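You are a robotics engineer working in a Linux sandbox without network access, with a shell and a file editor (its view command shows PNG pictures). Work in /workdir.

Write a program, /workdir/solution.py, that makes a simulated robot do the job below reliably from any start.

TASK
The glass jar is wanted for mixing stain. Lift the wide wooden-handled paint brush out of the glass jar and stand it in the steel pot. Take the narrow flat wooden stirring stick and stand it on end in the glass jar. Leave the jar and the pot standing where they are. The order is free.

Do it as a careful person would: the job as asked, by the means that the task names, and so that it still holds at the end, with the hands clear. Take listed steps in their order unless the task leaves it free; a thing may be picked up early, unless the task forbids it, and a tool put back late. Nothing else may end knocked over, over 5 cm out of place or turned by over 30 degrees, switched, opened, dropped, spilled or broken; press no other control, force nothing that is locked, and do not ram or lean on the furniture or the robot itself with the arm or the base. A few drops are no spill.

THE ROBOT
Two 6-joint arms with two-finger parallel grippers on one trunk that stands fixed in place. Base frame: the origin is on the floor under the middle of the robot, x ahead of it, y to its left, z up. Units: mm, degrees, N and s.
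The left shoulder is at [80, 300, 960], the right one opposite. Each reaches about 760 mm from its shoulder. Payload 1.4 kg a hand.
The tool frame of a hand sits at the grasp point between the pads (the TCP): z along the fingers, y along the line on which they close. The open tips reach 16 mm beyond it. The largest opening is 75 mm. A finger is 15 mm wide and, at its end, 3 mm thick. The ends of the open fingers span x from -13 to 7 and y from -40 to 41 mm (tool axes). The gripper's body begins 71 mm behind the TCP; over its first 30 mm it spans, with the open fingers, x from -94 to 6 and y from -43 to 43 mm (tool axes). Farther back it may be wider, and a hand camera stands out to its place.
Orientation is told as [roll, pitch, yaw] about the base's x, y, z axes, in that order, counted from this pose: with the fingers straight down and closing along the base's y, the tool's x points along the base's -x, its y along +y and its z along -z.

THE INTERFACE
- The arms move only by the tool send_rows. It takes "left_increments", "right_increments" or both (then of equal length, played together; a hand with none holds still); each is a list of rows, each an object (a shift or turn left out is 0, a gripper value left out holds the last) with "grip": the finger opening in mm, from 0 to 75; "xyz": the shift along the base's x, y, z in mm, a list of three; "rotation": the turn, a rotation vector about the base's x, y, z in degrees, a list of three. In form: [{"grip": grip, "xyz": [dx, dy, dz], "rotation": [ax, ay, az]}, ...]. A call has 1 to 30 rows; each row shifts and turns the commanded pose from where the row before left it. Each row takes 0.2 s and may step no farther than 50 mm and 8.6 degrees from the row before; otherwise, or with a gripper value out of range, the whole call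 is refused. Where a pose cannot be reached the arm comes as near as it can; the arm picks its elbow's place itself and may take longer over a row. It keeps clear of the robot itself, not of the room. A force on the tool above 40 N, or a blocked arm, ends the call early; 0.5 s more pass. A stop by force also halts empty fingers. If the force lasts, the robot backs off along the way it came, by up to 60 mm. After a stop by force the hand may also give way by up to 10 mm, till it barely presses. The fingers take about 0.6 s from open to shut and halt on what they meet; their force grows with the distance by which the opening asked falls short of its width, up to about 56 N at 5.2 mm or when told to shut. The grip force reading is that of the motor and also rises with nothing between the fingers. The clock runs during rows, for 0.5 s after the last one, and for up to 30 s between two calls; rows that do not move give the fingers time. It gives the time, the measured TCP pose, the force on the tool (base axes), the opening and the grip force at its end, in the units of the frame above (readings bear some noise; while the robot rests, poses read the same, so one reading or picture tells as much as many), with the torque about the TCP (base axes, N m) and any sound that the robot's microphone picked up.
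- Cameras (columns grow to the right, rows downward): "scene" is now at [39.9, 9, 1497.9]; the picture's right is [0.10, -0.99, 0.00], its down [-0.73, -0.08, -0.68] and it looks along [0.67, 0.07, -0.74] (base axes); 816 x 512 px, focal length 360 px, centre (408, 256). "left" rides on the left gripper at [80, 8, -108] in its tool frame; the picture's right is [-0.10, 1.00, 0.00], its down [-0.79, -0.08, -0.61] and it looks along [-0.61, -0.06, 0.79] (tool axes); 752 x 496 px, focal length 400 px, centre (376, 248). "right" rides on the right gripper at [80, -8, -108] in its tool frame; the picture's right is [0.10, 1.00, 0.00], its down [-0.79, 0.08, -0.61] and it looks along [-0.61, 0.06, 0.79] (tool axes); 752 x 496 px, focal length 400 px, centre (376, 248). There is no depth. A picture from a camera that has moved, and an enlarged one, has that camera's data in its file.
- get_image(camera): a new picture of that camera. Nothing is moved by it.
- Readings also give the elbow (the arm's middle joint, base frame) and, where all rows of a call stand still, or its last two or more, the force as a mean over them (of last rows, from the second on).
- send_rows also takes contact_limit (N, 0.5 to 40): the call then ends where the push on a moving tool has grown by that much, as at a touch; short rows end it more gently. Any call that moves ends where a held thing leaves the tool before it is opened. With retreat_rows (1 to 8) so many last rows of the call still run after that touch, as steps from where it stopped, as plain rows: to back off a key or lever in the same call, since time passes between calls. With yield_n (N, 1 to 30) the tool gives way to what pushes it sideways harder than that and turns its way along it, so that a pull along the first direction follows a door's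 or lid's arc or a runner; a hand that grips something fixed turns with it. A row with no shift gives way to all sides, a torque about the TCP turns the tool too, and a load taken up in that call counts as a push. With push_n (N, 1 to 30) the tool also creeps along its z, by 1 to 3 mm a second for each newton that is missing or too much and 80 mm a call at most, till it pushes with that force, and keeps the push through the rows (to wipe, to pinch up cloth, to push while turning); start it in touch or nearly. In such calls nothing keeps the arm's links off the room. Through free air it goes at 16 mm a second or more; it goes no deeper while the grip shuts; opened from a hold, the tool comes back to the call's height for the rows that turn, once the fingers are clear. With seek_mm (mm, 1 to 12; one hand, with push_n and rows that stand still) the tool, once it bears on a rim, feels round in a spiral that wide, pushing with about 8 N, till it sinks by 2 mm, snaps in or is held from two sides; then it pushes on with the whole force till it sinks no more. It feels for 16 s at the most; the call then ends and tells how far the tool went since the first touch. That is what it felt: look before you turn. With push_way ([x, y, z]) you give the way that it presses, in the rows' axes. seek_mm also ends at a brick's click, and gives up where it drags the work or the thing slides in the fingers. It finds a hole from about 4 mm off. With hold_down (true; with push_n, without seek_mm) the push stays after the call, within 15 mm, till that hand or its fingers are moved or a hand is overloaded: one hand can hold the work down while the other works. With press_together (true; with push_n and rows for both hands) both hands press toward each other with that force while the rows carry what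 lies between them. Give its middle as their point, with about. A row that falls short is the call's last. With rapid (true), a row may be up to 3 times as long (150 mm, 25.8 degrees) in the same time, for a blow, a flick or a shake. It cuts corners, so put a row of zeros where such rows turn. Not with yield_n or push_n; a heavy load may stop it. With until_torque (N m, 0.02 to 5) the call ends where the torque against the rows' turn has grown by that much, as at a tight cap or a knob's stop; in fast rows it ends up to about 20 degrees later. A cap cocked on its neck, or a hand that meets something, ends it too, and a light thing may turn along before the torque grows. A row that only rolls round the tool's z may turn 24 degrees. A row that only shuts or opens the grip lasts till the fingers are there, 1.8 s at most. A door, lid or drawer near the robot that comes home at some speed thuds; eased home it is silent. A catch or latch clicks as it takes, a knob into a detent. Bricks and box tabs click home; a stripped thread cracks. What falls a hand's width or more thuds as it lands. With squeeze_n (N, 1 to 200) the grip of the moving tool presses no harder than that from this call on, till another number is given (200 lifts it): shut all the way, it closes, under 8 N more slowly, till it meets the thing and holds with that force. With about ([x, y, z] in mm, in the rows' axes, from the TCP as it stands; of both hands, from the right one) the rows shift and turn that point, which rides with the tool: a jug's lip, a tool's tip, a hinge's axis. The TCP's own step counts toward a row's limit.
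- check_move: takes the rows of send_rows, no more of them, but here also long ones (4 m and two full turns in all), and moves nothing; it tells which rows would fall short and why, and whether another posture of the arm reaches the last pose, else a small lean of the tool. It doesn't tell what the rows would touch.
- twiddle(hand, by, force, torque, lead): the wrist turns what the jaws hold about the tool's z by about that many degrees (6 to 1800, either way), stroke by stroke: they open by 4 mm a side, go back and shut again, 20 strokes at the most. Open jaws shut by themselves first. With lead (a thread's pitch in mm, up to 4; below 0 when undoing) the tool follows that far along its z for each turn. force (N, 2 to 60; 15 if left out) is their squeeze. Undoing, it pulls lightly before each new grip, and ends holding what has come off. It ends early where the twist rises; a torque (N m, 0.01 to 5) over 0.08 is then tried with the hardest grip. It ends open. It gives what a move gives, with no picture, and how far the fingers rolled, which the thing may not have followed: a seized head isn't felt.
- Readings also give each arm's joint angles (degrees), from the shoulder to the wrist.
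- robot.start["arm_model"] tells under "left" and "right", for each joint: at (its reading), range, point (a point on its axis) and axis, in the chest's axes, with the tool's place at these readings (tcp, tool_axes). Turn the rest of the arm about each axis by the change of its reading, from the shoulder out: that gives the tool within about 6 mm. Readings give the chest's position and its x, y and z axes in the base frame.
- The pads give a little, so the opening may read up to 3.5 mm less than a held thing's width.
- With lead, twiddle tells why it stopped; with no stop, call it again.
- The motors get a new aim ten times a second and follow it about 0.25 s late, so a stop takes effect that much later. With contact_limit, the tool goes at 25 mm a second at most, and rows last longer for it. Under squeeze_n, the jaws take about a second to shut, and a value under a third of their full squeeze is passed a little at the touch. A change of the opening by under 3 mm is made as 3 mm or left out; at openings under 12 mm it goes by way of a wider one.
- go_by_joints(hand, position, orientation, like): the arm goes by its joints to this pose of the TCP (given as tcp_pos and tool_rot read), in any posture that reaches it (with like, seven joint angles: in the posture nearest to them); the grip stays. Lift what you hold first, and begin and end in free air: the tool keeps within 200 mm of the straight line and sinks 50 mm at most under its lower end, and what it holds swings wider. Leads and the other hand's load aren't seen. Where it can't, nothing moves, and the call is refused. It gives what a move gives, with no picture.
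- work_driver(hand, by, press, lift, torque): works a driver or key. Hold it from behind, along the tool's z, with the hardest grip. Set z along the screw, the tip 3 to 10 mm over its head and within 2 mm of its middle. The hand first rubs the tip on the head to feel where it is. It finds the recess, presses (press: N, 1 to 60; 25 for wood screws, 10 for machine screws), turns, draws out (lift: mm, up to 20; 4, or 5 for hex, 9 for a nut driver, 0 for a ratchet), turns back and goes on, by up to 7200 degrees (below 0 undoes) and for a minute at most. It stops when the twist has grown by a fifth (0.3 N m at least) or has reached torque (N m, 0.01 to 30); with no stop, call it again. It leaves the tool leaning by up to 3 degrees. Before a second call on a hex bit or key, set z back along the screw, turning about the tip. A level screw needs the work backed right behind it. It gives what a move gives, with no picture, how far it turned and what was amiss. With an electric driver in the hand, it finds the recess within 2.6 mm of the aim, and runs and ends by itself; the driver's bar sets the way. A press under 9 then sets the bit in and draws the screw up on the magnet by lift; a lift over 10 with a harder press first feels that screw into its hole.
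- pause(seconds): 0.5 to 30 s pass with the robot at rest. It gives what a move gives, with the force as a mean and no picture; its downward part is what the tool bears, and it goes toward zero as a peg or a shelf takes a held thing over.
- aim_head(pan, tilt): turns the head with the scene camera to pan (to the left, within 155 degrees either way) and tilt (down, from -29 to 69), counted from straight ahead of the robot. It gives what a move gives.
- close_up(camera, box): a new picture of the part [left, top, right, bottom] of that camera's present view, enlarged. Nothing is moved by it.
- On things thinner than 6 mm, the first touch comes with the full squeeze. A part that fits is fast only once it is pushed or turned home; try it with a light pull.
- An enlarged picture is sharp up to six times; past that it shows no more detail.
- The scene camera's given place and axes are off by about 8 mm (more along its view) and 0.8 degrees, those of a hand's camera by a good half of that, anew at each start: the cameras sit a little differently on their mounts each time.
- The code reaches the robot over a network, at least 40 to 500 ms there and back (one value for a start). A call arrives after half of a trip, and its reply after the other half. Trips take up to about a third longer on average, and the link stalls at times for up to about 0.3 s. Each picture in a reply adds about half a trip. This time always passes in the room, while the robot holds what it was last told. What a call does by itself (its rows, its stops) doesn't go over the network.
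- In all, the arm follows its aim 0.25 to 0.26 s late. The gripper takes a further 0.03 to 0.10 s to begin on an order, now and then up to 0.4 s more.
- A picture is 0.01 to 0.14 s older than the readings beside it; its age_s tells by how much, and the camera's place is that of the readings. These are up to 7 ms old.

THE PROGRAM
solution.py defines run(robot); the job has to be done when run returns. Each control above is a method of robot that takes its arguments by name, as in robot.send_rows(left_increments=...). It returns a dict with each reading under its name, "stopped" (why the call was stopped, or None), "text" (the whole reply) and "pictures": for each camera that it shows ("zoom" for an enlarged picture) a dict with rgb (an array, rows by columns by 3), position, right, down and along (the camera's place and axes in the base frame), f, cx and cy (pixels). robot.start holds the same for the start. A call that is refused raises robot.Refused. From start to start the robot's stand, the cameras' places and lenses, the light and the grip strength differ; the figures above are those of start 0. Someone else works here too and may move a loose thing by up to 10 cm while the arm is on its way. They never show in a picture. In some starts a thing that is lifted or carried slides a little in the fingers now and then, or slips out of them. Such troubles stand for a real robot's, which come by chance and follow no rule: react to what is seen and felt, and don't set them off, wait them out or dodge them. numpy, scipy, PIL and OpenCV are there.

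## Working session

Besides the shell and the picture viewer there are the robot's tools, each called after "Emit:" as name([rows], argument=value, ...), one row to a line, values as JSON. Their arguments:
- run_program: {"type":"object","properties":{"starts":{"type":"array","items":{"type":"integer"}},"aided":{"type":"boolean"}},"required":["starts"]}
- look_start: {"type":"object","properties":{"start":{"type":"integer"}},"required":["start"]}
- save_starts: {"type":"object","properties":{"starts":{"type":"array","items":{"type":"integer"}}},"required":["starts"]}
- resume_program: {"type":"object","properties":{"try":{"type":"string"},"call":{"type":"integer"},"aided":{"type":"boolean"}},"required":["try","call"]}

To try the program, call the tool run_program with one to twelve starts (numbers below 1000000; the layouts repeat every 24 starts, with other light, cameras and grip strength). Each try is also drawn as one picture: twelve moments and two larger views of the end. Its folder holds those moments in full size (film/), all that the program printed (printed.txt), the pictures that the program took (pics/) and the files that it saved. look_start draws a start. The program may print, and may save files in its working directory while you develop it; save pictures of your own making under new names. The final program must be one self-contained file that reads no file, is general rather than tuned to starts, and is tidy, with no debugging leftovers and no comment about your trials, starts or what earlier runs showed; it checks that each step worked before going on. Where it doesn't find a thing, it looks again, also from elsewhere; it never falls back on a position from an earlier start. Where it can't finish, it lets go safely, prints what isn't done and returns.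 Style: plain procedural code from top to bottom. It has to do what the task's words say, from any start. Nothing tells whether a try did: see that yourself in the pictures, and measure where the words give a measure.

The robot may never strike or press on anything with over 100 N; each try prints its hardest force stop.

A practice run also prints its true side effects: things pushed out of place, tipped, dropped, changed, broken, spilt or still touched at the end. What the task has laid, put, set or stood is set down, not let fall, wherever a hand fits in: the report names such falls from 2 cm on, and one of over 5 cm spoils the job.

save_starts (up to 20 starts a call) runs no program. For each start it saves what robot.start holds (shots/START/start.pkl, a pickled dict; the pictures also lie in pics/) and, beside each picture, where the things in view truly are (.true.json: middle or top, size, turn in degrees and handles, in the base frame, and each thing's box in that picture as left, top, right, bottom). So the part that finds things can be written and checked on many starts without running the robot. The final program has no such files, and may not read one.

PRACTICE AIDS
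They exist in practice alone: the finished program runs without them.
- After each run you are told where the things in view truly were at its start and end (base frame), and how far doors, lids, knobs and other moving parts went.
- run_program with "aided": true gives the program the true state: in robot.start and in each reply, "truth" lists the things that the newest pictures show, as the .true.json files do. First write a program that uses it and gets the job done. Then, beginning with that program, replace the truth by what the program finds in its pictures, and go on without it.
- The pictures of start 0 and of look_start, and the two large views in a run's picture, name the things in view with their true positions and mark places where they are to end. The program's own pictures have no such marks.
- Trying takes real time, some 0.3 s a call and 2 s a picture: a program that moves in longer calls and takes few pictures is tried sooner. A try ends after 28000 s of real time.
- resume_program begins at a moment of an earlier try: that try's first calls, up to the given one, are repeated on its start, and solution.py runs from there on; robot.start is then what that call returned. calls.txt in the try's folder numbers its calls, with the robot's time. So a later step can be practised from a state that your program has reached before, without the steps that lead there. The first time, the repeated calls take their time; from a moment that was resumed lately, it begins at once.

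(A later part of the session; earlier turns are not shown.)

Emit:
run_program(starts=[7212,7213,7214,7215,7216,7217,7218,7219,7220,7221,7222,7223], aided=false)

```text
start 7212: the program ran to its end; ended at 174 s after 132 calls; force stops 0; side effects: none; picture: runs/039_start7212/film.png
truly, at the start (base frame, mm): stain brush middle [650.0, 80.0, 959.0], turned -90.0 degrees; stick pot middle [650.0, -80.0, 915.0], turned -90.0 degrees; stir stick middle [625.0, -80.0, 975.0], turned -90.0 degrees; brush jar middle [650.0, 80.0, 905.0], turned -90.0 degrees; toe kick block middle [785.0, 240.0, 869.0], turned -90.0 degrees; drawer liner panel middle [810.0, -340.0, 856.0], turned -90.0 degrees; staple gun middle [830.0, -200.0, 894.0], turned -82.0 degrees; wall cleat middle [775.0, 530.0, 869.0], turned -88.0 degrees
truly, at the end (base frame, mm): stain brush middle [651.0, -80.0, 959.0], turned -82.0 degrees; stick pot middle [650.0, -80.0, 915.0], turned -90.0 degrees; stir stick middle [620.0, 88.0, 977.0], turned -107.0 degrees; brush jar middle [649.0, 80.0, 905.0], turned -90.0 degrees
truly, parts that move: staple gun lever turns from 0 (shut) to 19 (open) degrees: -0 at the start, -0 to -0 on the way, -0 at the end; nail slides from 0 (shut) to 14 (open) mm: 0 at the start, 0 to 0 on the way, 0 at the end; screw slides from 0 (shut) to 16 (open) mm: 0 at the start, 0 to 0 on the way, 0 at the end
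Done: the brush stands in the pot and the stick in the jar.

start 7213: the program ran to its end; ended at 184 s after 123 calls; force stops 0; side effects: none; picture: runs/039_start7213/film.png
truly, at the start (base frame, mm): stain brush middle [550.0, 80.0, 959.0], turned -90.0 degrees; stick pot middle [550.0, -80.0, 915.0], turned -90.0 degrees; stir stick middle [525.0, -80.0, 975.0], turned -90.0 degrees; brush jar middle [550.0, 80.0, 905.0], turned -90.0 degrees; toe kick block middle [685.0, 240.0, 869.0], turned -90.0 degrees; drawer liner panel middle [710.0, -340.0, 856.0], turned -90.0 degrees; staple gun middle [730.0, -200.0, 894.0], turned -82.0 degrees; staple gun lever middle [729.0, -200.0, 967.0], turned to -0.0 degrees (shut 0.0, open 19.0); wall cleat middle [675.0, 530.0, 869.0], turned -88.0 degrees; felted display panel middle [710.0, -40.0, 859.0], turned -92.0 degrees; shelf pin rail middle [810.0, 230.0, 859.0], turned -87.0 degrees; screw gun plug middle [780.0, -535.0, 853.0], turned 110.0 degrees; old batten middle [780.0, 540.0, 869.0], turned -93.0 degrees
truly, at the end (base frame, mm): stain brush middle [545.0, -82.0, 959.0], turned -64.0 degrees; stick pot middle [550.0, -80.0, 915.0], turned -90.0 degrees; stir stick middle [525.0, 94.0, 979.0], turned -115.0 degrees; brush jar middle [550.0, 80.0, 905.0], turned -90.0 degrees; toe kick block middle [685.0, 240.0, 869.0], turned -90.0 degrees; nail middle [695.0, 190.0, 898.0], slid to 0.0 (shut 0.0, open 14.0); staple gun lever middle [729.0, -200.0, 967.0], turned to -0.0 degrees (shut 0.0, open 19.0); staple gun middle [730.0, -200.0, 894.0], turned -82.0 degrees; drawer liner panel middle [710.0, -340.0, 856.0], turned -90.0 degrees; wall cleat middle [675.0,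 530.0, 869.0], turned -88.0 degrees
truly, parts that move: staple gun lever turns from 0 (shut) to 19 (open) degrees: -0 at the start, -0 to -0 on the way, -0 at the end; nail slides from 0 (shut) to 14 (open) mm: 0 at the start, 0 to 0 on the way, 0 at the end
Done: the brush stands in the pot and the stick in the jar.

start 7214: the program ran to its end; ended at 164 s after 116 calls; force stops 0; side effects: none; picture: runs/039_start7214/film.png
truly, at the start (base frame, mm): stain brush middle [600.0, 130.0, 959.0], turned -90.0 degrees; stick pot middle [600.0, -30.0, 915.0], turned -90.0 degrees; stir stick middle [575.0, -30.0, 975.0], turned -90.0 degrees; brush jar middle [600.0, 130.0, 905.0], turned -90.0 degrees; toe kick block middle [735.0, 290.0, 869.0], turned -90.0 degrees; drawer liner panel middle [760.0, -290.0, 856.0], turned -90.0 degrees; staple gun middle [780.0, -150.0, 894.0], turned -82.0 degrees; staple gun lever middle [779.0, -150.0, 967.0], turned to -0.0 degrees (shut 0.0, open 19.0); wall cleat middle [725.0, 580.0, 869.0], turned -88.0 degrees
truly, at the end (base frame, mm): stain brush middle [600.0, -27.0, 959.0], turned -73.0 degrees; stick pot middle [600.0, -30.0, 915.0], turned -90.0 degrees; stir stick middle [572.0, 140.0, 978.0], turned -106.0 degrees; brush jar middle [600.0, 131.0, 905.0], turned -88.0 degrees; nail middle [745.0, 240.0, 898.0], slid to 0.0 (shut 0.0, open 14.0); toe kick block middle [735.0, 290.0, 869.0], turned -90.0 degrees; drawer liner panel middle [760.0, -290.0, 856.0], turned -90.0 degrees; staple gun lever middle [779.0, -150.0, 967.0], turned to -0.0 degrees (shut 0.0, open 19.0); staple gun middle [780.0, -150.0, 894.0], turned -82.0 degrees
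truly, parts that move: staple gun lever turns from 0 (shut) to 19 (open) degrees: -0 at the start, -0 to -0 on the way, -0 at the end; nail slides from 0 (shut) to 14 (open) mm: 0 at the start, 0 to 0 on the way, 0 at the end
Done: the brush stands in the pot and the stick in the jar.

start 7215: the program ran to its end; ended at 159 s after 117 calls; force stops 0; side effects: none; picture: runs/039_start7215/film.png
truly, at the start (base frame, mm): stain brush middle [600.0, 80.0, 959.0], turned -90.0 degrees; stick pot middle [600.0, -80.0, 915.0], turned -90.0 degrees; stir stick middle [575.0, -80.0, 975.0], turned -90.0 degrees; brush jar middle [600.0, 80.0, 905.0], turned -90.0 degrees; toe kick block middle [735.0, 240.0, 869.0], turned -90.0 degrees; drawer liner panel middle [760.0, -340.0, 856.0], turned -90.0 degrees; staple gun middle [780.0, -200.0, 894.0], turned -82.0 degrees; wall cleat middle [725.0, 530.0, 869.0], turned -88.0 degrees; staple gun lever middle [779.0, -200.0, 967.0], turned to -0.0 degrees (shut 0.0, open 19.0); felted display panel middle [760.0, -40.0, 859.0], turned -92.0 degrees
truly, at the end (base frame, mm): stain brush middle [618.0, -74.0, 958.0], turned -70.0 degrees; stick pot middle [600.0, -80.0, 915.0], turned -90.0 degrees; stir stick middle [573.0, 88.0, 979.0], turned -108.0 degrees; brush jar middle [600.0, 80.0, 905.0], turned -90.0 degrees; toe kick block middle [735.0, 240.0, 869.0], turned -90.0 degrees; nail middle [745.0, 190.0, 898.0], slid to 0.0 (shut 0.0, open 14.0); staple gun lever middle [779.0, -200.0, 967.0], turned to -0.0 degrees (shut 0.0, open 19.0); staple gun middle [780.0, -200.0, 894.0], turned -82.0 degrees; drawer liner panel middle [760.0, -340.0, 856.0], turned -90.0 degrees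; wall cleat middle [725.0, 530.0, 869.0], turned -88.0 degrees
truly, parts that move: staple gun lever turns from 0 (shut) to 19 (open) degrees: -0 at the start, -0 to -0 on the way, -0 at the end; nail slides from 0 (shut) to 14 (open) mm: 0 at the start, 0 to 0 on the way, 0 at the end; spray adhesive button slides from 0 (shut) to 3 (open) mm: -0 at the start, -0 to -0 on the way, -0 at the end
Done: the brush stands in the pot and the stick in the jar.

start 7216: the program ran to its end; ended at 168 s after 122 calls; force stops 0; side effects: none; picture: runs/039_start7216/film.png
truly, at the start (base frame, mm): stain brush middle [650.0, 80.0, 959.0], turned -90.0 degrees; stick pot middle [650.0, -80.0, 915.0], turned -90.0 degrees; stir stick middle [625.0, -80.0, 975.0], turned -90.0 degrees; brush jar middle [650.0, 80.0, 905.0], turned -90.0 degrees; toe kick block middle [785.0, 240.0, 869.0], turned -90.0 degrees; drawer liner panel middle [810.0, -340.0, 856.0], turned -90.0 degrees; staple gun middle [830.0, -200.0, 894.0], turned -82.0 degrees; wall cleat middle [775.0, 530.0, 869.0], turned -88.0 degrees
truly, at the end (base frame, mm): stain brush middle [651.0, -81.0, 959.0], turned -84.0 degrees; stick pot middle [650.0, -80.0, 915.0], turned -90.0 degrees; stir stick middle [624.0, 92.0, 978.0], turned -108.0 degrees; brush jar middle [650.0, 81.0, 905.0], turned -89.0 degrees
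truly, parts that move: staple gun lever turns from 0 (shut) to 19 (open) degrees: -0 at the start, -0 to -0 on the way, -0 at the end; nail slides from 0 (shut) to 14 (open) mm: 0 at the start, 0 to 0 on the way, 0 at the end
Done: the brush stands in the pot and the stick in the jar.

start 7217: the program ran to its end; ended at 156 s after 121 calls; force stops 0; side effects: none; picture: runs/039_start7217/film.png
truly, at the start (base frame, mm): stain brush middle [550.0, 80.0, 959.0], turned -90.0 degrees; stick pot middle [550.0, -80.0, 915.0], turned -90.0 degrees; stir stick middle [525.0, -80.0, 975.0], turned -90.0 degrees; brush jar middle [550.0, 80.0, 905.0], turned -90.0 degrees; toe kick block middle [685.0, 240.0, 869.0], turned -90.0 degrees; drawer liner panel middle [710.0, -340.0, 856.0], turned -90.0 degrees; staple gun middle [730.0, -200.0, 894.0], turned -82.0 degrees; staple gun lever middle [729.0, -200.0, 967.0], turned to -0.0 degrees (shut 0.0, open 19.0); wall cleat middle [675.0, 530.0, 869.0], turned -88.0 degrees; felted display panel middle [710.0, -40.0, 859.0], turned -92.0 degrees; shelf pin rail middle [810.0, 230.0, 859.0], turned -87.0 degrees
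truly, at the end (base frame, mm): stain brush middle [547.0, -82.0, 959.0], turned -64.0 degrees; stick pot middle [550.0, -80.0, 915.0], turned -90.0 degrees; stir stick middle [523.0, 90.0, 978.0], turned -109.0 degrees; brush jar middle [550.0, 81.0, 905.0], turned -89.0 degrees; toe kick block middle [685.0, 240.0, 869.0], turned -90.0 degrees; nail middle [695.0, 190.0, 898.0], slid to 0.0 (shut 0.0, open 14.0); staple gun lever middle [729.0, -200.0, 967.0], turned to -0.0 degrees (shut 0.0, open 19.0); staple gun middle [730.0, -200.0, 894.0], turned -82.0 degrees; drawer liner panel middle [710.0, -340.0, 856.0], turned -90.0 degrees; wall cleat middle [675.0, 530.0, 869.0], turned -88.0 degrees
truly, parts that move: staple gun lever turns from 0 (shut) to 19 (open) degrees: -0 at the start, -0 to -0 on the way, -0 at the end; nail slides from 0 (shut) to 14 (open) mm: 0 at the start, 0 to 0 on the way, 0 at the end
Done: the brush stands in the pot and the stick in the jar.

start 7218: the program ran to its end; ended at 156 s after 118 calls; force stops 0; side effects: none; picture: runs/039_start7218/film.png
truly, at the start (base frame, mm): stain brush middle [600.0, 130.0, 959.0], turned -90.0 degrees; stick pot middle [600.0, -30.0, 915.0], turned -90.0 degrees; stir stick middle [575.0, -30.0, 975.0], turned -90.0 degrees; brush jar middle [600.0, 130.0, 905.0], turned -90.0 degrees; toe kick block middle [735.0, 290.0, 869.0], turned -90.0 degrees; drawer liner panel middle [760.0, -290.0, 856.0], turned -90.0 degrees; staple gun middle [780.0, -150.0, 894.0], turned -82.0 degrees; staple gun lever middle [779.0, -150.0, 967.0], turned to -0.0 degrees (shut 0.0, open 19.0); wall cleat middle [725.0, 580.0, 869.0], turned -88.0 degrees
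truly, at the end (base frame, mm): stain brush middle [619.0, -26.0, 958.0], turned -77.0 degrees; stick pot middle [600.0, -30.0, 915.0], turned -90.0 degrees; stir stick middle [572.0, 137.0, 978.0], turned -104.0 degrees; brush jar middle [600.0, 130.0, 905.0], turned -90.0 degrees; nail middle [745.0, 240.0, 898.0], slid to 0.0 (shut 0.0, open 14.0); toe kick block middle [735.0, 290.0, 869.0], turned -90.0 degrees; drawer liner panel middle [760.0, -290.0, 856.0], turned -90.0 degrees; staple gun lever middle [779.0, -150.0, 967.0], turned to -0.0 degrees (shut 0.0, open 19.0); staple gun middle [780.0, -150.0, 894.0], turned -82.0 degrees
truly, parts that move: staple gun lever turns from 0 (shut) to 19 (open) degrees: -0 at the start, -0 to -0 on the way, -0 at the end; nail slides from 0 (shut) to 14 (open) mm: 0 at the start, 0 to 0 on the way, 0 at the end
Done: the brush stands in the pot and the stick in the jar.

start 7219: the program ran to its end; ended at 158 s after 115 calls; force stops 0; side effects: none; picture: runs/039_start7219/film.png
truly, at the start (base frame, mm): stain brush middle [600.0, 80.0, 959.0], turned -90.0 degrees; stick pot middle [600.0, -80.0, 915.0], turned -90.0 degrees; stir stick middle [575.0, -80.0, 975.0], turned -90.0 degrees; brush jar middle [600.0, 80.0, 905.0], turned -90.0 degrees; toe kick block middle [735.0, 240.0, 869.0], turned -90.0 degrees; drawer liner panel middle [760.0, -340.0, 856.0], turned -90.0 degrees; staple gun middle [780.0, -200.0, 894.0], turned -82.0 degrees; staple gun lever middle [779.0, -200.0, 967.0], turned to -0.0 degrees (shut 0.0, open 19.0); wall cleat middle [725.0, 530.0, 869.0], turned -88.0 degrees; felted display panel middle [760.0, -40.0, 859.0], turned -92.0 degrees
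truly, at the end (base frame, mm): stain brush middle [598.0, -82.0, 959.0], turned -69.0 degrees; stick pot middle [600.0, -80.0, 915.0], turned -90.0 degrees; stir stick middle [572.0, 90.0, 978.0], turned -110.0 degrees; brush jar middle [600.0, 80.0, 905.0], turned -90.0 degrees; toe kick block middle [735.0, 240.0, 869.0], turned -90.0 degrees; staple gun lever middle [779.0, -200.0, 967.0], turned to -0.0 degrees (shut 0.0, open 19.0); nail middle [745.0, 190.0, 898.0], slid to 0.0 (shut 0.0, open 14.0); staple gun middle [780.0, -200.0, 894.0], turned -82.0 degrees; drawer liner panel middle [760.0, -340.0, 856.0], turned -90.0 degrees
truly, parts that move: staple gun lever turns from 0 (shut) to 19 (open) degrees: -0 at the start, -0 to -0 on the way, -0 at the end; nail slides from 0 (shut) to 14 (open) mm: 0 at the start, 0 to 0 on the way, 0 at the end
Done: the brush stands in the pot and the stick in the jar.

start 7220: the program ran to its end; ended at 191 s after 124 calls; force stops 0; side effects: none; picture: runs/039_start7220/film.png
truly, at the start (base frame, mm): stain brush middle [650.0, 80.0, 959.0], turned -90.0 degrees; stick pot middle [650.0, -80.0, 915.0], turned -90.0 degrees; stir stick middle [625.0, -80.0, 975.0], turned -90.0 degrees; brush jar middle [650.0, 80.0, 905.0], turned -90.0 degrees; toe kick block middle [785.0, 240.0, 869.0], turned -90.0 degrees; drawer liner panel middle [810.0, -340.0, 856.0], turned -90.0 degrees; staple gun middle [830.0, -200.0, 894.0], turned -82.0 degrees; wall cleat middle [775.0, 530.0, 869.0], turned -88.0 degrees; staple gun lever middle [829.0, -200.0, 967.0], turned to -0.0 degrees (shut 0.0, open 19.0)
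truly, at the end (base frame, mm): stain brush middle [651.0, -79.0, 959.0], turned -85.0 degrees; stick pot middle [650.0, -80.0, 915.0], turned -90.0 degrees; stir stick middle [623.0, 86.0, 979.0], turned -108.0 degrees; brush jar middle [650.0, 80.0, 905.0], turned -90.0 degrees; toe kick block middle [785.0, 240.0, 869.0], turned -90.0 degrees; staple gun lever middle [829.0, -200.0, 967.0], turned to -0.0 degrees (shut 0.0, open 19.0)
truly, parts that move: staple gun lever turns from 0 (shut) to 19 (open) degrees: -0 at the start, -0 to -0 on the way, -0 at the end; nail slides from 0 (shut) to 14 (open) mm: 0 at the start, 0 to 0 on the way, 0 at the end
Done: the brush stands in the pot and the stick in the jar.

start 7221: the program ran to its end; ended at 218 s after 119 calls; force stops 0; side effects: none; picture: runs/039_start7221/film.png
truly, at the start (base frame, mm): stain brush middle [550.0, 80.0, 959.0], turned -90.0 degrees; stick pot middle [550.0, -80.0, 915.0], turned -90.0 degrees; stir stick middle [525.0, -80.0, 975.0], turned -90.0 degrees; brush jar middle [550.0, 80.0, 905.0], turned -90.0 degrees; toe kick block middle [685.0, 240.0, 869.0], turned -90.0 degrees; drawer liner panel middle [710.0, -340.0, 856.0], turned -90.0 degrees; staple gun middle [730.0, -200.0, 894.0], turned -82.0 degrees; staple gun lever middle [729.0, -200.0, 967.0], turned to -0.0 degrees (shut 0.0, open 19.0); wall cleat middle [675.0, 530.0, 869.0], turned -88.0 degrees; felted display panel middle [710.0, -40.0, 859.0], turned -92.0 degrees; shelf pin rail middle [810.0, 230.0, 859.0], turned -87.0 degrees
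truly, at the end (base frame, mm): stain brush middle [568.0, -76.0, 958.0], turned -70.0 degrees; stick pot middle [550.0, -80.0, 915.0], turned -90.0 degrees; stir stick middle [523.0, 92.0, 979.0], turned -112.0 degrees; brush jar middle [550.0, 80.0, 905.0], turned -90.0 degrees; staple gun lever middle [729.0, -200.0, 967.0], turned to -0.0 degrees (shut 0.0, open 19.0); staple gun middle [730.0, -200.0, 894.0], turned -82.0 degrees; drawer liner panel middle [710.0, -340.0, 856.0], turned -90.0 degrees; toe kick block middle [685.0, 240.0, 869.0], turned -90.0 degrees; nail middle [695.0, 190.0, 898.0], slid to 0.0 (shut 0.0, open 14.0); wall cleat middle [675.0, 530.0, 869.0], turned -88.0 degrees; felted display panel middle [710.0, -40.0, 859.0], turned -92.0 degrees
truly, parts that move: staple gun lever turns from 0 (shut) to 19 (open) degrees: -0 at the start, -0 to -0 on the way, -0 at the end; nail slides from 0 (shut) to 14 (open) mm: 0 at the start, 0 to 0 on the way, 0 at the end; spray adhesive button slides from 0 (shut) to 3 (open) mm: -0 at the start, -0 to -0 on the way, -0 at the end
Done: the brush stands in the pot and the stick in the jar.

start 7222: the program ran to its end; ended at 156 s after 121 calls; force stops 0; side effects: none; picture: runs/039_start7222/film.png
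truly, at the start (base frame, mm): stain brush middle [600.0, 130.0, 959.0], turned -90.0 degrees; stick pot middle [600.0, -30.0, 915.0], turned -90.0 degrees; stir stick middle [575.0, -30.0, 975.0], turned -90.0 degrees; brush jar middle [600.0, 130.0, 905.0], turned -90.0 degrees; toe kick block middle [735.0, 290.0, 869.0], turned -90.0 degrees; drawer liner panel middle [760.0, -290.0, 856.0], turned -90.0 degrees; staple gun middle [780.0, -150.0, 894.0], turned -82.0 degrees; staple gun lever middle [779.0, -150.0, 967.0], turned to -0.0 degrees (shut 0.0, open 19.0); wall cleat middle [725.0, 580.0, 869.0], turned -88.0 degrees
truly, at the end (base frame, mm): stain brush middle [581.0, -33.0, 958.0], turned -75.0 degrees; stick pot middle [600.0, -30.0, 915.0], turned -90.0 degrees; stir stick middle [573.0, 137.0, 979.0], turned -107.0 degrees; brush jar middle [600.0, 130.0, 905.0], turned -90.0 degrees; toe kick block middle [735.0, 290.0, 869.0], turned -90.0 degrees; nail middle [745.0, 240.0, 898.0], slid to 0.0 (shut 0.0, open 14.0); drawer liner panel middle [760.0, -290.0, 856.0], turned -90.0 degrees; staple gun lever middle [779.0, -150.0, 967.0], turned to -0.0 degrees (shut 0.0, open 19.0); staple gun middle [780.0, -150.0, 894.0], turned -82.0 degrees
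truly, parts that move: staple gun lever turns from 0 (shut) to 19 (open) degrees: -0 at the start, -0 to -0 on the way, -0 at the end; nail slides from 0 (shut) to 14 (open) mm: 0 at the start, 0 to 0 on the way, 0 at the end
Done: the brush stands in the pot and the stick in the jar.

start 7223: the program ran to its end; ended at 217 s after 120 calls; force stops 0; side effects: none; picture: runs/039_start7223/film.png
truly, at the start (base frame, mm): stain brush middle [600.0, 80.0, 959.0], turned -90.0 degrees; stick pot middle [600.0, -80.0, 915.0], turned -90.0 degrees; stir stick middle [575.0, -80.0, 975.0], turned -90.0 degrees; brush jar middle [600.0, 80.0, 905.0], turned -90.0 degrees; toe kick block middle [735.0, 240.0, 869.0], turned -90.0 degrees; drawer liner panel middle [760.0, -340.0, 856.0], turned -90.0 degrees; staple gun middle [780.0, -200.0, 894.0], turned -82.0 degrees; wall cleat middle [725.0, 530.0, 869.0], turned -88.0 degrees; staple gun lever middle [779.0, -200.0, 967.0], turned to -0.0 degrees (shut 0.0, open 19.0); felted display panel middle [760.0, -40.0, 859.0], turned -92.0 degrees
truly, at the end (base frame, mm): stain brush middle [600.0, -82.0, 959.0], turned -69.0 degrees; stick pot middle [600.0, -80.0, 915.0], turned -90.0 degrees; stir stick middle [574.0, 91.0, 979.0], turned -112.0 degrees; brush jar middle [600.0, 80.0, 905.0], turned -90.0 degrees; toe kick block middle [735.0, 240.0, 869.0], turned -90.0 degrees; nail middle [745.0, 190.0, 898.0], slid to 0.0 (shut 0.0, open 14.0); staple gun lever middle [779.0, -200.0, 967.0], turned to -0.0 degrees (shut 0.0, open 19.0); staple gun middle [780.0, -200.0, 894.0], turned -82.0 degrees; drawer liner panel middle [760.0, -340.0, 856.0], turned -90.0 degrees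; wall cleat middle [725.0, 530.0, 869.0], turned -88.0 degrees
truly, parts that move: staple gun lever turns from 0 (shut) to 19 (open) degrees: -0 at the start, -0 to -0 on the way, -0 at the end; nail slides from 0 (shut) to 14 (open) mm: 0 at the start, 0 to 0 on the way, 0 at the end
Done: the brush stands in the pot and the stick in the jar.
```

Emit:
run_program(starts=[7200,7201,7202,7203,7204,7205,7206,7207,7208,7209,7210,7211], aided=false)

```text
start 7200: the program ran to its end; ended at 176 s after 122 calls; force stops 0; side effects: none; picture: runs/040_start7200/film.png
truly, at the start (base frame, mm): stain brush middle [650.0, 80.0, 959.0], turned -90.0 degrees; stick pot middle [650.0, -80.0, 915.0], turned -90.0 degrees; stir stick middle [625.0, -80.0, 975.0], turned -90.0 degrees; brush jar middle [650.0, 80.0, 905.0], turned -90.0 degrees; toe kick block middle [785.0, 240.0, 869.0], turned -90.0 degrees; drawer liner panel middle [810.0, -340.0, 856.0], turned -90.0 degrees; staple gun middle [830.0, -200.0, 894.0], turned -82.0 degrees; wall cleat middle [775.0, 530.0, 869.0], turned -88.0 degrees; staple gun lever middle [829.0, -200.0, 967.0], turned to -0.0 degrees (shut 0.0, open 19.0)
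truly, at the end (base frame, mm): stain brush middle [668.0, -75.0, 958.0], turned -78.0 degrees; stick pot middle [650.0, -80.0, 915.0], turned -90.0 degrees; stir stick middle [623.0, 91.0, 979.0], turned -111.0 degrees; brush jar middle [650.0, 80.0, 905.0], turned -90.0 degrees; toe kick block middle [785.0, 240.0, 869.0], turned -90.0 degrees; nail middle [795.0, 190.0, 898.0], slid to 0.0 (shut 0.0, open 14.0)
truly, parts that move: staple gun lever turns from 0 (shut) to 19 (open) degrees: -0 at the start, -0 to -0 on the way, -0 at the end; nail slides from 0 (shut) to 14 (open) mm: 0 at the start, 0 to 0 on the way, 0 at the end
Done: the brush stands in the pot and the stick in the jar.

start 7201: the program ran to its end; ended at 206 s after 124 calls; force stops 0; side effects: none; picture: runs/040_start7201/film.png
truly, at the start (base frame, mm): stain brush middle [550.0, 80.0, 959.0], turned -90.0 degrees; stick pot middle [550.0, -80.0, 915.0], turned -90.0 degrees; stir stick middle [525.0, -80.0, 975.0], turned -90.0 degrees; brush jar middle [550.0, 80.0, 905.0], turned -90.0 degrees; toe kick block middle [685.0, 240.0, 869.0], turned -90.0 degrees; drawer liner panel middle [710.0, -340.0, 856.0], turned -90.0 degrees; staple gun middle [730.0, -200.0, 894.0], turned -82.0 degrees; staple gun lever middle [729.0, -200.0, 967.0], turned to -0.0 degrees (shut 0.0, open 19.0); wall cleat middle [675.0, 530.0, 869.0], turned -88.0 degrees; felted display panel middle [710.0, -40.0, 859.0], turned -92.0 degrees; shelf pin rail middle [810.0, 230.0, 859.0], turned -87.0 degrees
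truly, at the end (base frame, mm): stain brush middle [545.0, -77.0, 959.0], turned -62.0 degrees; stick pot middle [550.0, -80.0, 915.0], turned -90.0 degrees; stir stick middle [524.0, 94.0, 978.0], turned -115.0 degrees; brush jar middle [550.0, 80.0, 905.0], turned -89.0 degrees; staple gun lever middle [729.0, -200.0, 967.0], turned to -0.0 degrees (shut 0.0, open 19.0); toe kick block middle [685.0, 240.0, 869.0], turned -90.0 degrees; nail middle [695.0, 190.0, 898.0], slid to 0.0 (shut 0.0, open 14.0); staple gun middle [730.0, -200.0, 894.0], turned -82.0 degrees; drawer liner panel middle [710.0, -340.0, 856.0], turned -90.0 degrees; wall cleat middle [675.0, 530.0, 869.0], turned -88.0 degrees
truly, parts that move: staple gun lever turns from 0 (shut) to 19 (open) degrees: -0 at the start, -0 to -0 on the way, -0 at the end; nail slides from 0 (shut) to 14 (open) mm: 0 at the start, 0 to 0 on the way, 0 at the end
Done: the brush stands in the pot and the stick in the jar.

start 7202: the program ran to its end; ended at 166 s after 122 calls; force stops 0; side effects: none; picture: runs/040_start7202/film.png
truly, at the start (base frame, mm): stain brush middle [600.0, 130.0, 959.0], turned -90.0 degrees; stick pot middle [600.0, -30.0, 915.0], turned -90.0 degrees; stir stick middle [575.0, -30.0, 975.0], turned -90.0 degrees; brush jar middle [600.0, 130.0, 905.0], turned -90.0 degrees; toe kick block middle [735.0, 290.0, 869.0], turned -90.0 degrees; drawer liner panel middle [760.0, -290.0, 856.0], turned -90.0 degrees; staple gun middle [780.0, -150.0, 894.0], turned -82.0 degrees; staple gun lever middle [779.0, -150.0, 967.0], turned to -0.0 degrees (shut 0.0, open 19.0); wall cleat middle [725.0, 580.0, 869.0], turned -88.0 degrees
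truly, at the end (base frame, mm): stain brush middle [599.0, -31.0, 959.0], turned -75.0 degrees; stick pot middle [600.0, -30.0, 915.0], turned -90.0 degrees; stir stick middle [572.0, 138.0, 979.0], turned -105.0 degrees; brush jar middle [600.0, 130.0, 905.0], turned -90.0 degrees; nail middle [745.0, 240.0, 898.0], slid to 0.0 (shut 0.0, open 14.0); toe kick block middle [735.0, 290.0, 869.0], turned -90.0 degrees; staple gun lever middle [779.0, -150.0, 967.0], turned to -0.0 degrees (shut 0.0, open 19.0)
truly, parts that move: staple gun lever turns from 0 (shut) to 19 (open) degrees: -0 at the start, -0 to -0 on the way, -0 at the end; nail slides from 0 (shut) to 14 (open) mm: 0 at the start, 0 to 0 on the way, 0 at the end
Done: the brush stands in the pot and the stick in the jar.

start 7203: the program ran to its end; ended at 201 s after 120 calls; force stops 0; side effects: none; picture: runs/040_start7203/film.png
truly, at the start (base frame, mm): stain brush middle [600.0, 80.0, 959.0], turned -90.0 degrees; stick pot middle [600.0, -80.0, 915.0], turned -90.0 degrees; stir stick middle [575.0, -80.0, 975.0], turned -90.0 degrees; brush jar middle [600.0, 80.0, 905.0], turned -90.0 degrees; toe kick block middle [735.0, 240.0, 869.0], turned -90.0 degrees; drawer liner panel middle [760.0, -340.0, 856.0], turned -90.0 degrees; staple gun middle [780.0, -200.0, 894.0], turned -82.0 degrees; wall cleat middle [725.0, 530.0, 869.0], turned -88.0 degrees; staple gun lever middle [779.0, -200.0, 967.0], turned to -0.0 degrees (shut 0.0, open 19.0); felted display panel middle [760.0, -40.0, 859.0], turned -92.0 degrees
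truly, at the end (base frame, mm): stain brush middle [618.0, -73.0, 958.0], turned -70.0 degrees; stick pot middle [600.0, -80.0, 915.0], turned -90.0 degrees; stir stick middle [573.0, 89.0, 979.0], turned -110.0 degrees; brush jar middle [600.0, 80.0, 905.0], turned -90.0 degrees; toe kick block middle [735.0, 240.0, 869.0], turned -90.0 degrees; staple gun lever middle [779.0, -200.0, 967.0], turned to -0.0 degrees (shut 0.0, open 19.0); staple gun middle [780.0, -200.0, 894.0], turned -82.0 degrees; drawer liner panel middle [760.0, -340.0, 856.0], turned -90.0 degrees; wall cleat middle [725.0, 530.0, 869.0], turned -88.0 degrees
truly, parts that move: staple gun lever turns from 0 (shut) to 19 (open) degrees: -0 at the start, -0 to -0 on the way, -0 at the end; nail slides from 0 (shut) to 14 (open) mm: 0 at the start, 0 to 0 on the way, 0 at the end; spray adhesive button slides from 0 (shut) to 3 (open) mm: -0 at the start, -0 to -0 on the way, -0 at the end
Done: the brush stands in the pot and the stick in the jar.

start 7204: the program ran to its end; ended at 160 s after 116 calls; force stops 0; side effects: none; picture: runs/040_start7204/film.png
truly, at the start (base frame, mm): stain brush middle [650.0, 80.0, 959.0], turned -90.0 degrees; stick pot middle [650.0, -80.0, 915.0], turned -90.0 degrees; stir stick middle [625.0, -80.0, 975.0], turned -90.0 degrees; brush jar middle [650.0, 80.0, 905.0], turned -90.0 degrees; toe kick block middle [785.0, 240.0, 869.0], turned -90.0 degrees; drawer liner panel middle [810.0, -340.0, 856.0], turned -90.0 degrees; staple gun middle [830.0, -200.0, 894.0], turned -82.0 degrees; wall cleat middle [775.0, 530.0, 869.0], turned -88.0 degrees
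truly, at the end (base frame, mm): stain brush middle [634.0, -87.0, 958.0], turned -76.0 degrees; stick pot middle [650.0, -80.0, 915.0], turned -90.0 degrees; stir stick middle [622.0, 90.0, 978.0], turned -109.0 degrees; brush jar middle [650.0, 80.0, 905.0], turned -90.0 degrees; toe kick block middle [785.0, 240.0, 869.0], turned -90.0 degrees
truly, parts that move: staple gun lever turns from 0 (shut) to 19 (open) degrees: -0 at the start, -0 to -0 on the way, -0 at the end; nail slides from 0 (shut) to 14 (open) mm: 0 at the start, 0 to 0 on the way, 0 at the end
Done: the brush stands in the pot and the stick in the jar.

start 7205: the program ran to its end; ended at 204 s after 123 calls; force stops 0; side effects: none; picture: runs/040_start7205/film.png
truly, at the start (base frame, mm): stain brush middle [550.0, 80.0, 959.0], turned -90.0 degrees; stick pot middle [550.0, -80.0, 915.0], turned -90.0 degrees; stir stick middle [525.0, -80.0, 975.0], turned -90.0 degrees; brush jar middle [550.0, 80.0, 905.0], turned -90.0 degrees; toe kick block middle [685.0, 240.0, 869.0], turned -90.0 degrees; drawer liner panel middle [710.0, -340.0, 856.0], turned -90.0 degrees; staple gun middle [730.0, -200.0, 894.0], turned -82.0 degrees; staple gun lever middle [729.0, -200.0, 967.0], turned to -0.0 degrees (shut 0.0, open 19.0); wall cleat middle [675.0, 530.0, 869.0], turned -88.0 degrees; felted display panel middle [710.0, -40.0, 859.0], turned -92.0 degrees; shelf pin rail middle [810.0, 230.0, 859.0], turned -87.0 degrees
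truly, at the end (base frame, mm): stain brush middle [549.0, -82.0, 959.0], turned -63.0 degrees; stick pot middle [550.0, -80.0, 915.0], turned -90.0 degrees; stir stick middle [523.0, 92.0, 978.0], turned -113.0 degrees; brush jar middle [550.0, 80.0, 905.0], turned -90.0 degrees; toe kick block middle [685.0, 240.0, 869.0], turned -90.0 degrees; nail middle [695.0, 190.0, 898.0], slid to 0.0 (shut 0.0, open 14.0); staple gun lever middle [729.0, -200.0, 967.0], turned to -0.0 degrees (shut 0.0, open 19.0); staple gun middle [730.0, -200.0, 894.0], turned -82.0 degrees; drawer liner panel middle [710.0, -340.0, 856.0], turned -90.0 degrees; wall cleat middle [675.0, 530.0, 869.0], turned -88.0 degrees
truly, parts that move: staple gun lever turns from 0 (shut) to 19 (open) degrees: -0 at the start, -0 to -0 on the way, -0 at the end; nail slides from 0 (shut) to 14 (open) mm: 0 at the start, 0 to 0 on the way, 0 at the end
Done: the brush stands in the pot and the stick in the jar.

start 7206: the program ran to its end; ended at 164 s after 116 calls; force stops 0; side effects: none; picture: runs/040_start7206/film.png
truly, at the start (base frame, mm): stain brush middle [600.0, 130.0, 959.0], turned -90.0 degrees; stick pot middle [600.0, -30.0, 915.0], turned -90.0 degrees; stir stick middle [575.0, -30.0, 975.0], turned -90.0 degrees; brush jar middle [600.0, 130.0, 905.0], turned -90.0 degrees; toe kick block middle [735.0, 290.0, 869.0], turned -90.0 degrees; drawer liner panel middle [760.0, -290.0, 856.0], turned -90.0 degrees; staple gun middle [780.0, -150.0, 894.0], turned -82.0 degrees; staple gun lever middle [779.0, -150.0, 967.0], turned to -0.0 degrees (shut 0.0, open 19.0); wall cleat middle [725.0, 580.0, 869.0], turned -88.0 degrees
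truly, at the end (base frame, mm): stain brush middle [597.0, -29.0, 959.0], turned -77.0 degrees; stick pot middle [600.0, -30.0, 915.0], turned -90.0 degrees; stir stick middle [573.0, 137.0, 979.0], turned -108.0 degrees; brush jar middle [600.0, 130.0, 905.0], turned -90.0 degrees; nail middle [745.0, 240.0, 898.0], slid to 0.0 (shut 0.0, open 14.0); toe kick block middle [735.0, 290.0, 869.0], turned -90.0 degrees; staple gun lever middle [779.0, -150.0, 967.0], turned to -0.0 degrees (shut 0.0, open 19.0); drawer liner panel middle [760.0, -290.0, 856.0], turned -90.0 degrees; staple gun middle [780.0, -150.0, 894.0], turned -82.0 degrees
truly, parts that move: staple gun lever turns from 0 (shut) to 19 (open) degrees: -0 at the start, -0 to -0 on the way, -0 at the end; nail slides from 0 (shut) to 14 (open) mm: 0 at the start, 0 to 0 on the way, 0 at the end
Done: the brush stands in the pot and the stick in the jar.

start 7207: the program ran to its end; ended at 150 s after 112 calls; force stops 0; side effects: none; picture: runs/040_start7207/film.png
truly, at the start (base frame, mm): stain brush middle [600.0, 80.0, 959.0], turned -90.0 degrees; stick pot middle [600.0, -80.0, 915.0], turned -90.0 degrees; stir stick middle [575.0, -80.0, 975.0], turned -90.0 degrees; brush jar middle [600.0, 80.0, 905.0], turned -90.0 degrees; toe kick block middle [735.0, 240.0, 869.0], turned -90.0 degrees; drawer liner panel middle [760.0, -340.0, 856.0], turned -90.0 degrees; staple gun middle [780.0, -200.0, 894.0], turned -82.0 degrees; wall cleat middle [725.0, 530.0, 869.0], turned -88.0 degrees; staple gun lever middle [779.0, -200.0, 967.0], turned to -0.0 degrees (shut 0.0, open 19.0); felted display panel middle [760.0, -40.0, 859.0], turned -92.0 degrees
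truly, at the end (base frame, mm): stain brush middle [598.0, -81.0, 959.0], turned -73.0 degrees; stick pot middle [600.0, -80.0, 915.0], turned -90.0 degrees; stir stick middle [574.0, 88.0, 979.0], turned -110.0 degrees; brush jar middle [600.0, 81.0, 905.0], turned -89.0 degrees; toe kick block middle [735.0, 240.0, 869.0], turned -90.0 degrees; nail middle [745.0, 190.0, 898.0], slid to 0.0 (shut 0.0, open 14.0); staple gun lever middle [779.0, -200.0, 967.0], turned to -0.0 degrees (shut 0.0, open 19.0); staple gun middle [780.0, -200.0, 894.0], turned -82.0 degrees; drawer liner panel middle [760.0, -340.0, 856.0], turned -90.0 degrees; wall cleat middle [725.0, 530.0, 869.0], turned -88.0 degrees
truly, parts that move: staple gun lever turns from 0 (shut) to 19 (open) degrees: -0 at the start, -0 to -0 on the way, -0 at the end; nail slides from 0 (shut) to 14 (open) mm: 0 at the start, 0 to 0 on the way, 0 at the end
Done: the brush stands in the pot and the stick in the jar.

start 7208: the program ran to its end; ended at 164 s after 121 calls; force stops 0; side effects: none; picture: runs/040_start7208/film.png
truly, at the start (base frame, mm): stain brush middle [650.0, 80.0, 959.0], turned -90.0 degrees; stick pot middle [650.0, -80.0, 915.0], turned -90.0 degrees; stir stick middle [625.0, -80.0, 975.0], turned -90.0 degrees; brush jar middle [650.0, 80.0, 905.0], turned -90.0 degrees; toe kick block middle [785.0, 240.0, 869.0], turned -90.0 degrees; drawer liner panel middle [810.0, -340.0, 856.0], turned -90.0 degrees; staple gun middle [830.0, -200.0, 894.0], turned -82.0 degrees; wall cleat middle [775.0, 530.0, 869.0], turned -88.0 degrees; staple gun lever middle [829.0, -200.0, 967.0], turned to -0.0 degrees (shut 0.0, open 19.0)
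truly, at the end (base frame, mm): stain brush middle [652.0, -79.0, 959.0], turned -86.0 degrees; stick pot middle [650.0, -80.0, 915.0], turned -90.0 degrees; stir stick middle [623.0, 88.0, 978.0], turned -110.0 degrees; brush jar middle [650.0, 80.0, 905.0], turned -90.0 degrees
truly, parts that move: staple gun lever turns from 0 (shut) to 19 (open) degrees: -0 at the start, -0 to -0 on the way, -0 at the end; nail slides from 0 (shut) to 14 (open) mm: 0 at the start, 0 to 0 on the way, 0 at the end
Done: the brush stands in the pot and the stick in the jar.

start 7209: the program ran to its end; ended at 171 s after 125 calls; force stops 0; side effects: none; picture: runs/040_start7209/film.png
truly, at the start (base frame, mm): stain brush middle [550.0, 80.0, 959.0], turned -90.0 degrees; stick pot middle [550.0, -80.0, 915.0], turned -90.0 degrees; stir stick middle [525.0, -80.0, 975.0], turned -90.0 degrees; brush jar middle [550.0, 80.0, 905.0], turned -90.0 degrees; toe kick block middle [685.0, 240.0, 869.0], turned -90.0 degrees; drawer liner panel middle [710.0, -340.0, 856.0], turned -90.0 degrees; staple gun middle [730.0, -200.0, 894.0], turned -82.0 degrees; staple gun lever middle [729.0, -200.0, 967.0], turned to -0.0 degrees (shut 0.0, open 19.0); wall cleat middle [675.0, 530.0, 869.0], turned -88.0 degrees; felted display panel middle [710.0, -40.0, 859.0], turned -92.0 degrees; shelf pin rail middle [810.0, 230.0, 859.0], turned -87.0 degrees
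truly, at the end (base frame, mm): stain brush middle [550.0, -82.0, 959.0], turned -64.0 degrees; stick pot middle [550.0, -80.0, 915.0], turned -90.0 degrees; stir stick middle [524.0, 92.0, 979.0], turned -111.0 degrees; brush jar middle [550.0, 80.0, 905.0], turned -90.0 degrees; toe kick block middle [685.0, 240.0, 869.0], turned -90.0 degrees; nail middle [695.0, 190.0, 898.0], slid to 0.0 (shut 0.0, open 14.0); staple gun lever middle [729.0, -200.0, 967.0], turned to -0.0 degrees (shut 0.0, open 19.0); staple gun middle [730.0, -200.0, 894.0], turned -82.0 degrees; drawer liner panel middle [710.0, -340.0, 856.0], turned -90.0 degrees; wall cleat middle [675.0, 530.0, 869.0], turned -88.0 degrees
truly, parts that move: staple gun lever turns from 0 (shut) to 19 (open) degrees: -0 at the start, -0 to -0 on the way, -0 at the end; nail slides from 0 (shut) to 14 (open) mm: 0 at the start, 0 to 0 on the way, 0 at the end
Done: the brush stands in the pot and the stick in the jar.

start 7210: the program ran to its end; ended at 169 s after 124 calls; force stops 0; side effects: none; picture: runs/040_start7210/film.png
truly, at the start (base frame, mm): stain brush middle [600.0, 130.0, 959.0], turned -90.0 degrees; stick pot middle [600.0, -30.0, 915.0], turned -90.0 degrees; stir stick middle [575.0, -30.0, 975.0], turned -90.0 degrees; brush jar middle [600.0, 130.0, 905.0], turned -90.0 degrees; toe kick block middle [735.0, 290.0, 869.0], turned -90.0 degrees; drawer liner panel middle [760.0, -290.0, 856.0], turned -90.0 degrees; staple gun middle [780.0, -150.0, 894.0], turned -82.0 degrees; staple gun lever middle [779.0, -150.0, 967.0], turned to -0.0 degrees (shut 0.0, open 19.0); wall cleat middle [725.0, 580.0, 869.0], turned -88.0 degrees
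truly, at the end (base frame, mm): stain brush middle [606.0, -30.0, 959.0], turned -74.0 degrees; stick pot middle [600.0, -30.0, 915.0], turned -90.0 degrees; stir stick middle [573.0, 143.0, 978.0], turned -111.0 degrees; brush jar middle [600.0, 132.0, 905.0], turned -87.0 degrees; nail middle [745.0, 240.0, 898.0], slid to 0.0 (shut 0.0, open 14.0); toe kick block middle [735.0, 290.0, 869.0], turned -90.0 degrees; drawer liner panel middle [760.0, -290.0, 856.0], turned -90.0 degrees; staple gun lever middle [779.0, -150.0, 967.0], turned to -0.0 degrees (shut 0.0, open 19.0); staple gun middle [780.0, -150.0, 894.0], turned -82.0 degrees
truly, parts that move: staple gun lever turns from 0 (shut) to 19 (open) degrees: -0 at the start, -0 to -0 on the way, -0 at the end; nail slides from 0 (shut) to 14 (open) mm: 0 at the start, 0 to 0 on the way, 0 at the end; spray adhesive button slides from 0 (shut) to 3 (open) mm: -0 at the start, -0 to -0 on the way, -0 at the end
Done: the brush stands in the pot and the stick in the jar.

start 7211: the program ran to its end; ended at 191 s after 118 calls; force stops 0; side effects: none; picture: runs/040_start7211/film.png
truly, at the start (base frame, mm): stain brush middle [600.0, 80.0, 959.0], turned -90.0 degrees; stick pot middle [600.0, -80.0, 915.0], turned -90.0 degrees; stir stick middle [575.0, -80.0, 975.0], turned -90.0 degrees; brush jar middle [600.0, 80.0, 905.0], turned -90.0 degrees; toe kick block middle [735.0, 240.0, 869.0], turned -90.0 degrees; drawer liner panel middle [760.0, -340.0, 856.0], turned -90.0 degrees; staple gun middle [780.0, -200.0, 894.0], turned -82.0 degrees; wall cleat middle [725.0, 530.0, 869.0], turned -88.0 degrees; staple gun lever middle [779.0, -200.0, 967.0], turned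 to -0.0 degrees (shut 0.0, open 19.0); felted display panel middle [760.0, -40.0, 859.0], turned -92.0 degrees
truly, at the end (base frame, mm): stain brush middle [600.0, -82.0, 959.0], turned -69.0 degrees; stick pot middle [600.0, -80.0, 915.0], turned -90.0 degrees; stir stick middle [572.0, 87.0, 979.0], turned -107.0 degrees; brush jar middle [600.0, 80.0, 905.0], turned -90.0 degrees; toe kick block middle [735.0, 240.0, 869.0], turned -90.0 degrees; nail middle [745.0, 190.0, 898.0], slid to 0.0 (shut 0.0, open 14.0); staple gun lever middle [779.0, -200.0, 967.0], turned to -0.0 degrees (shut 0.0, open 19.0); staple gun middle [780.0, -200.0, 894.0], turned -82.0 degrees; drawer liner panel middle [760.0, -340.0, 856.0], turned -90.0 degrees
truly, parts that move: staple gun lever turns from 0 (shut) to 19 (open) degrees: -0 at the start, -0 to -0 on the way, -0 at the end; nail slides from 0 (shut) to 14 (open) mm: 0 at the start, 0 to 0 on the way, 0 at the end; spray adhesive button slides from 0 (shut) to 3 (open) mm: -0 at the start, -0 to -0 on the way, -0 at the end
Done: the brush stands in the pot and the stick in the jar.
```

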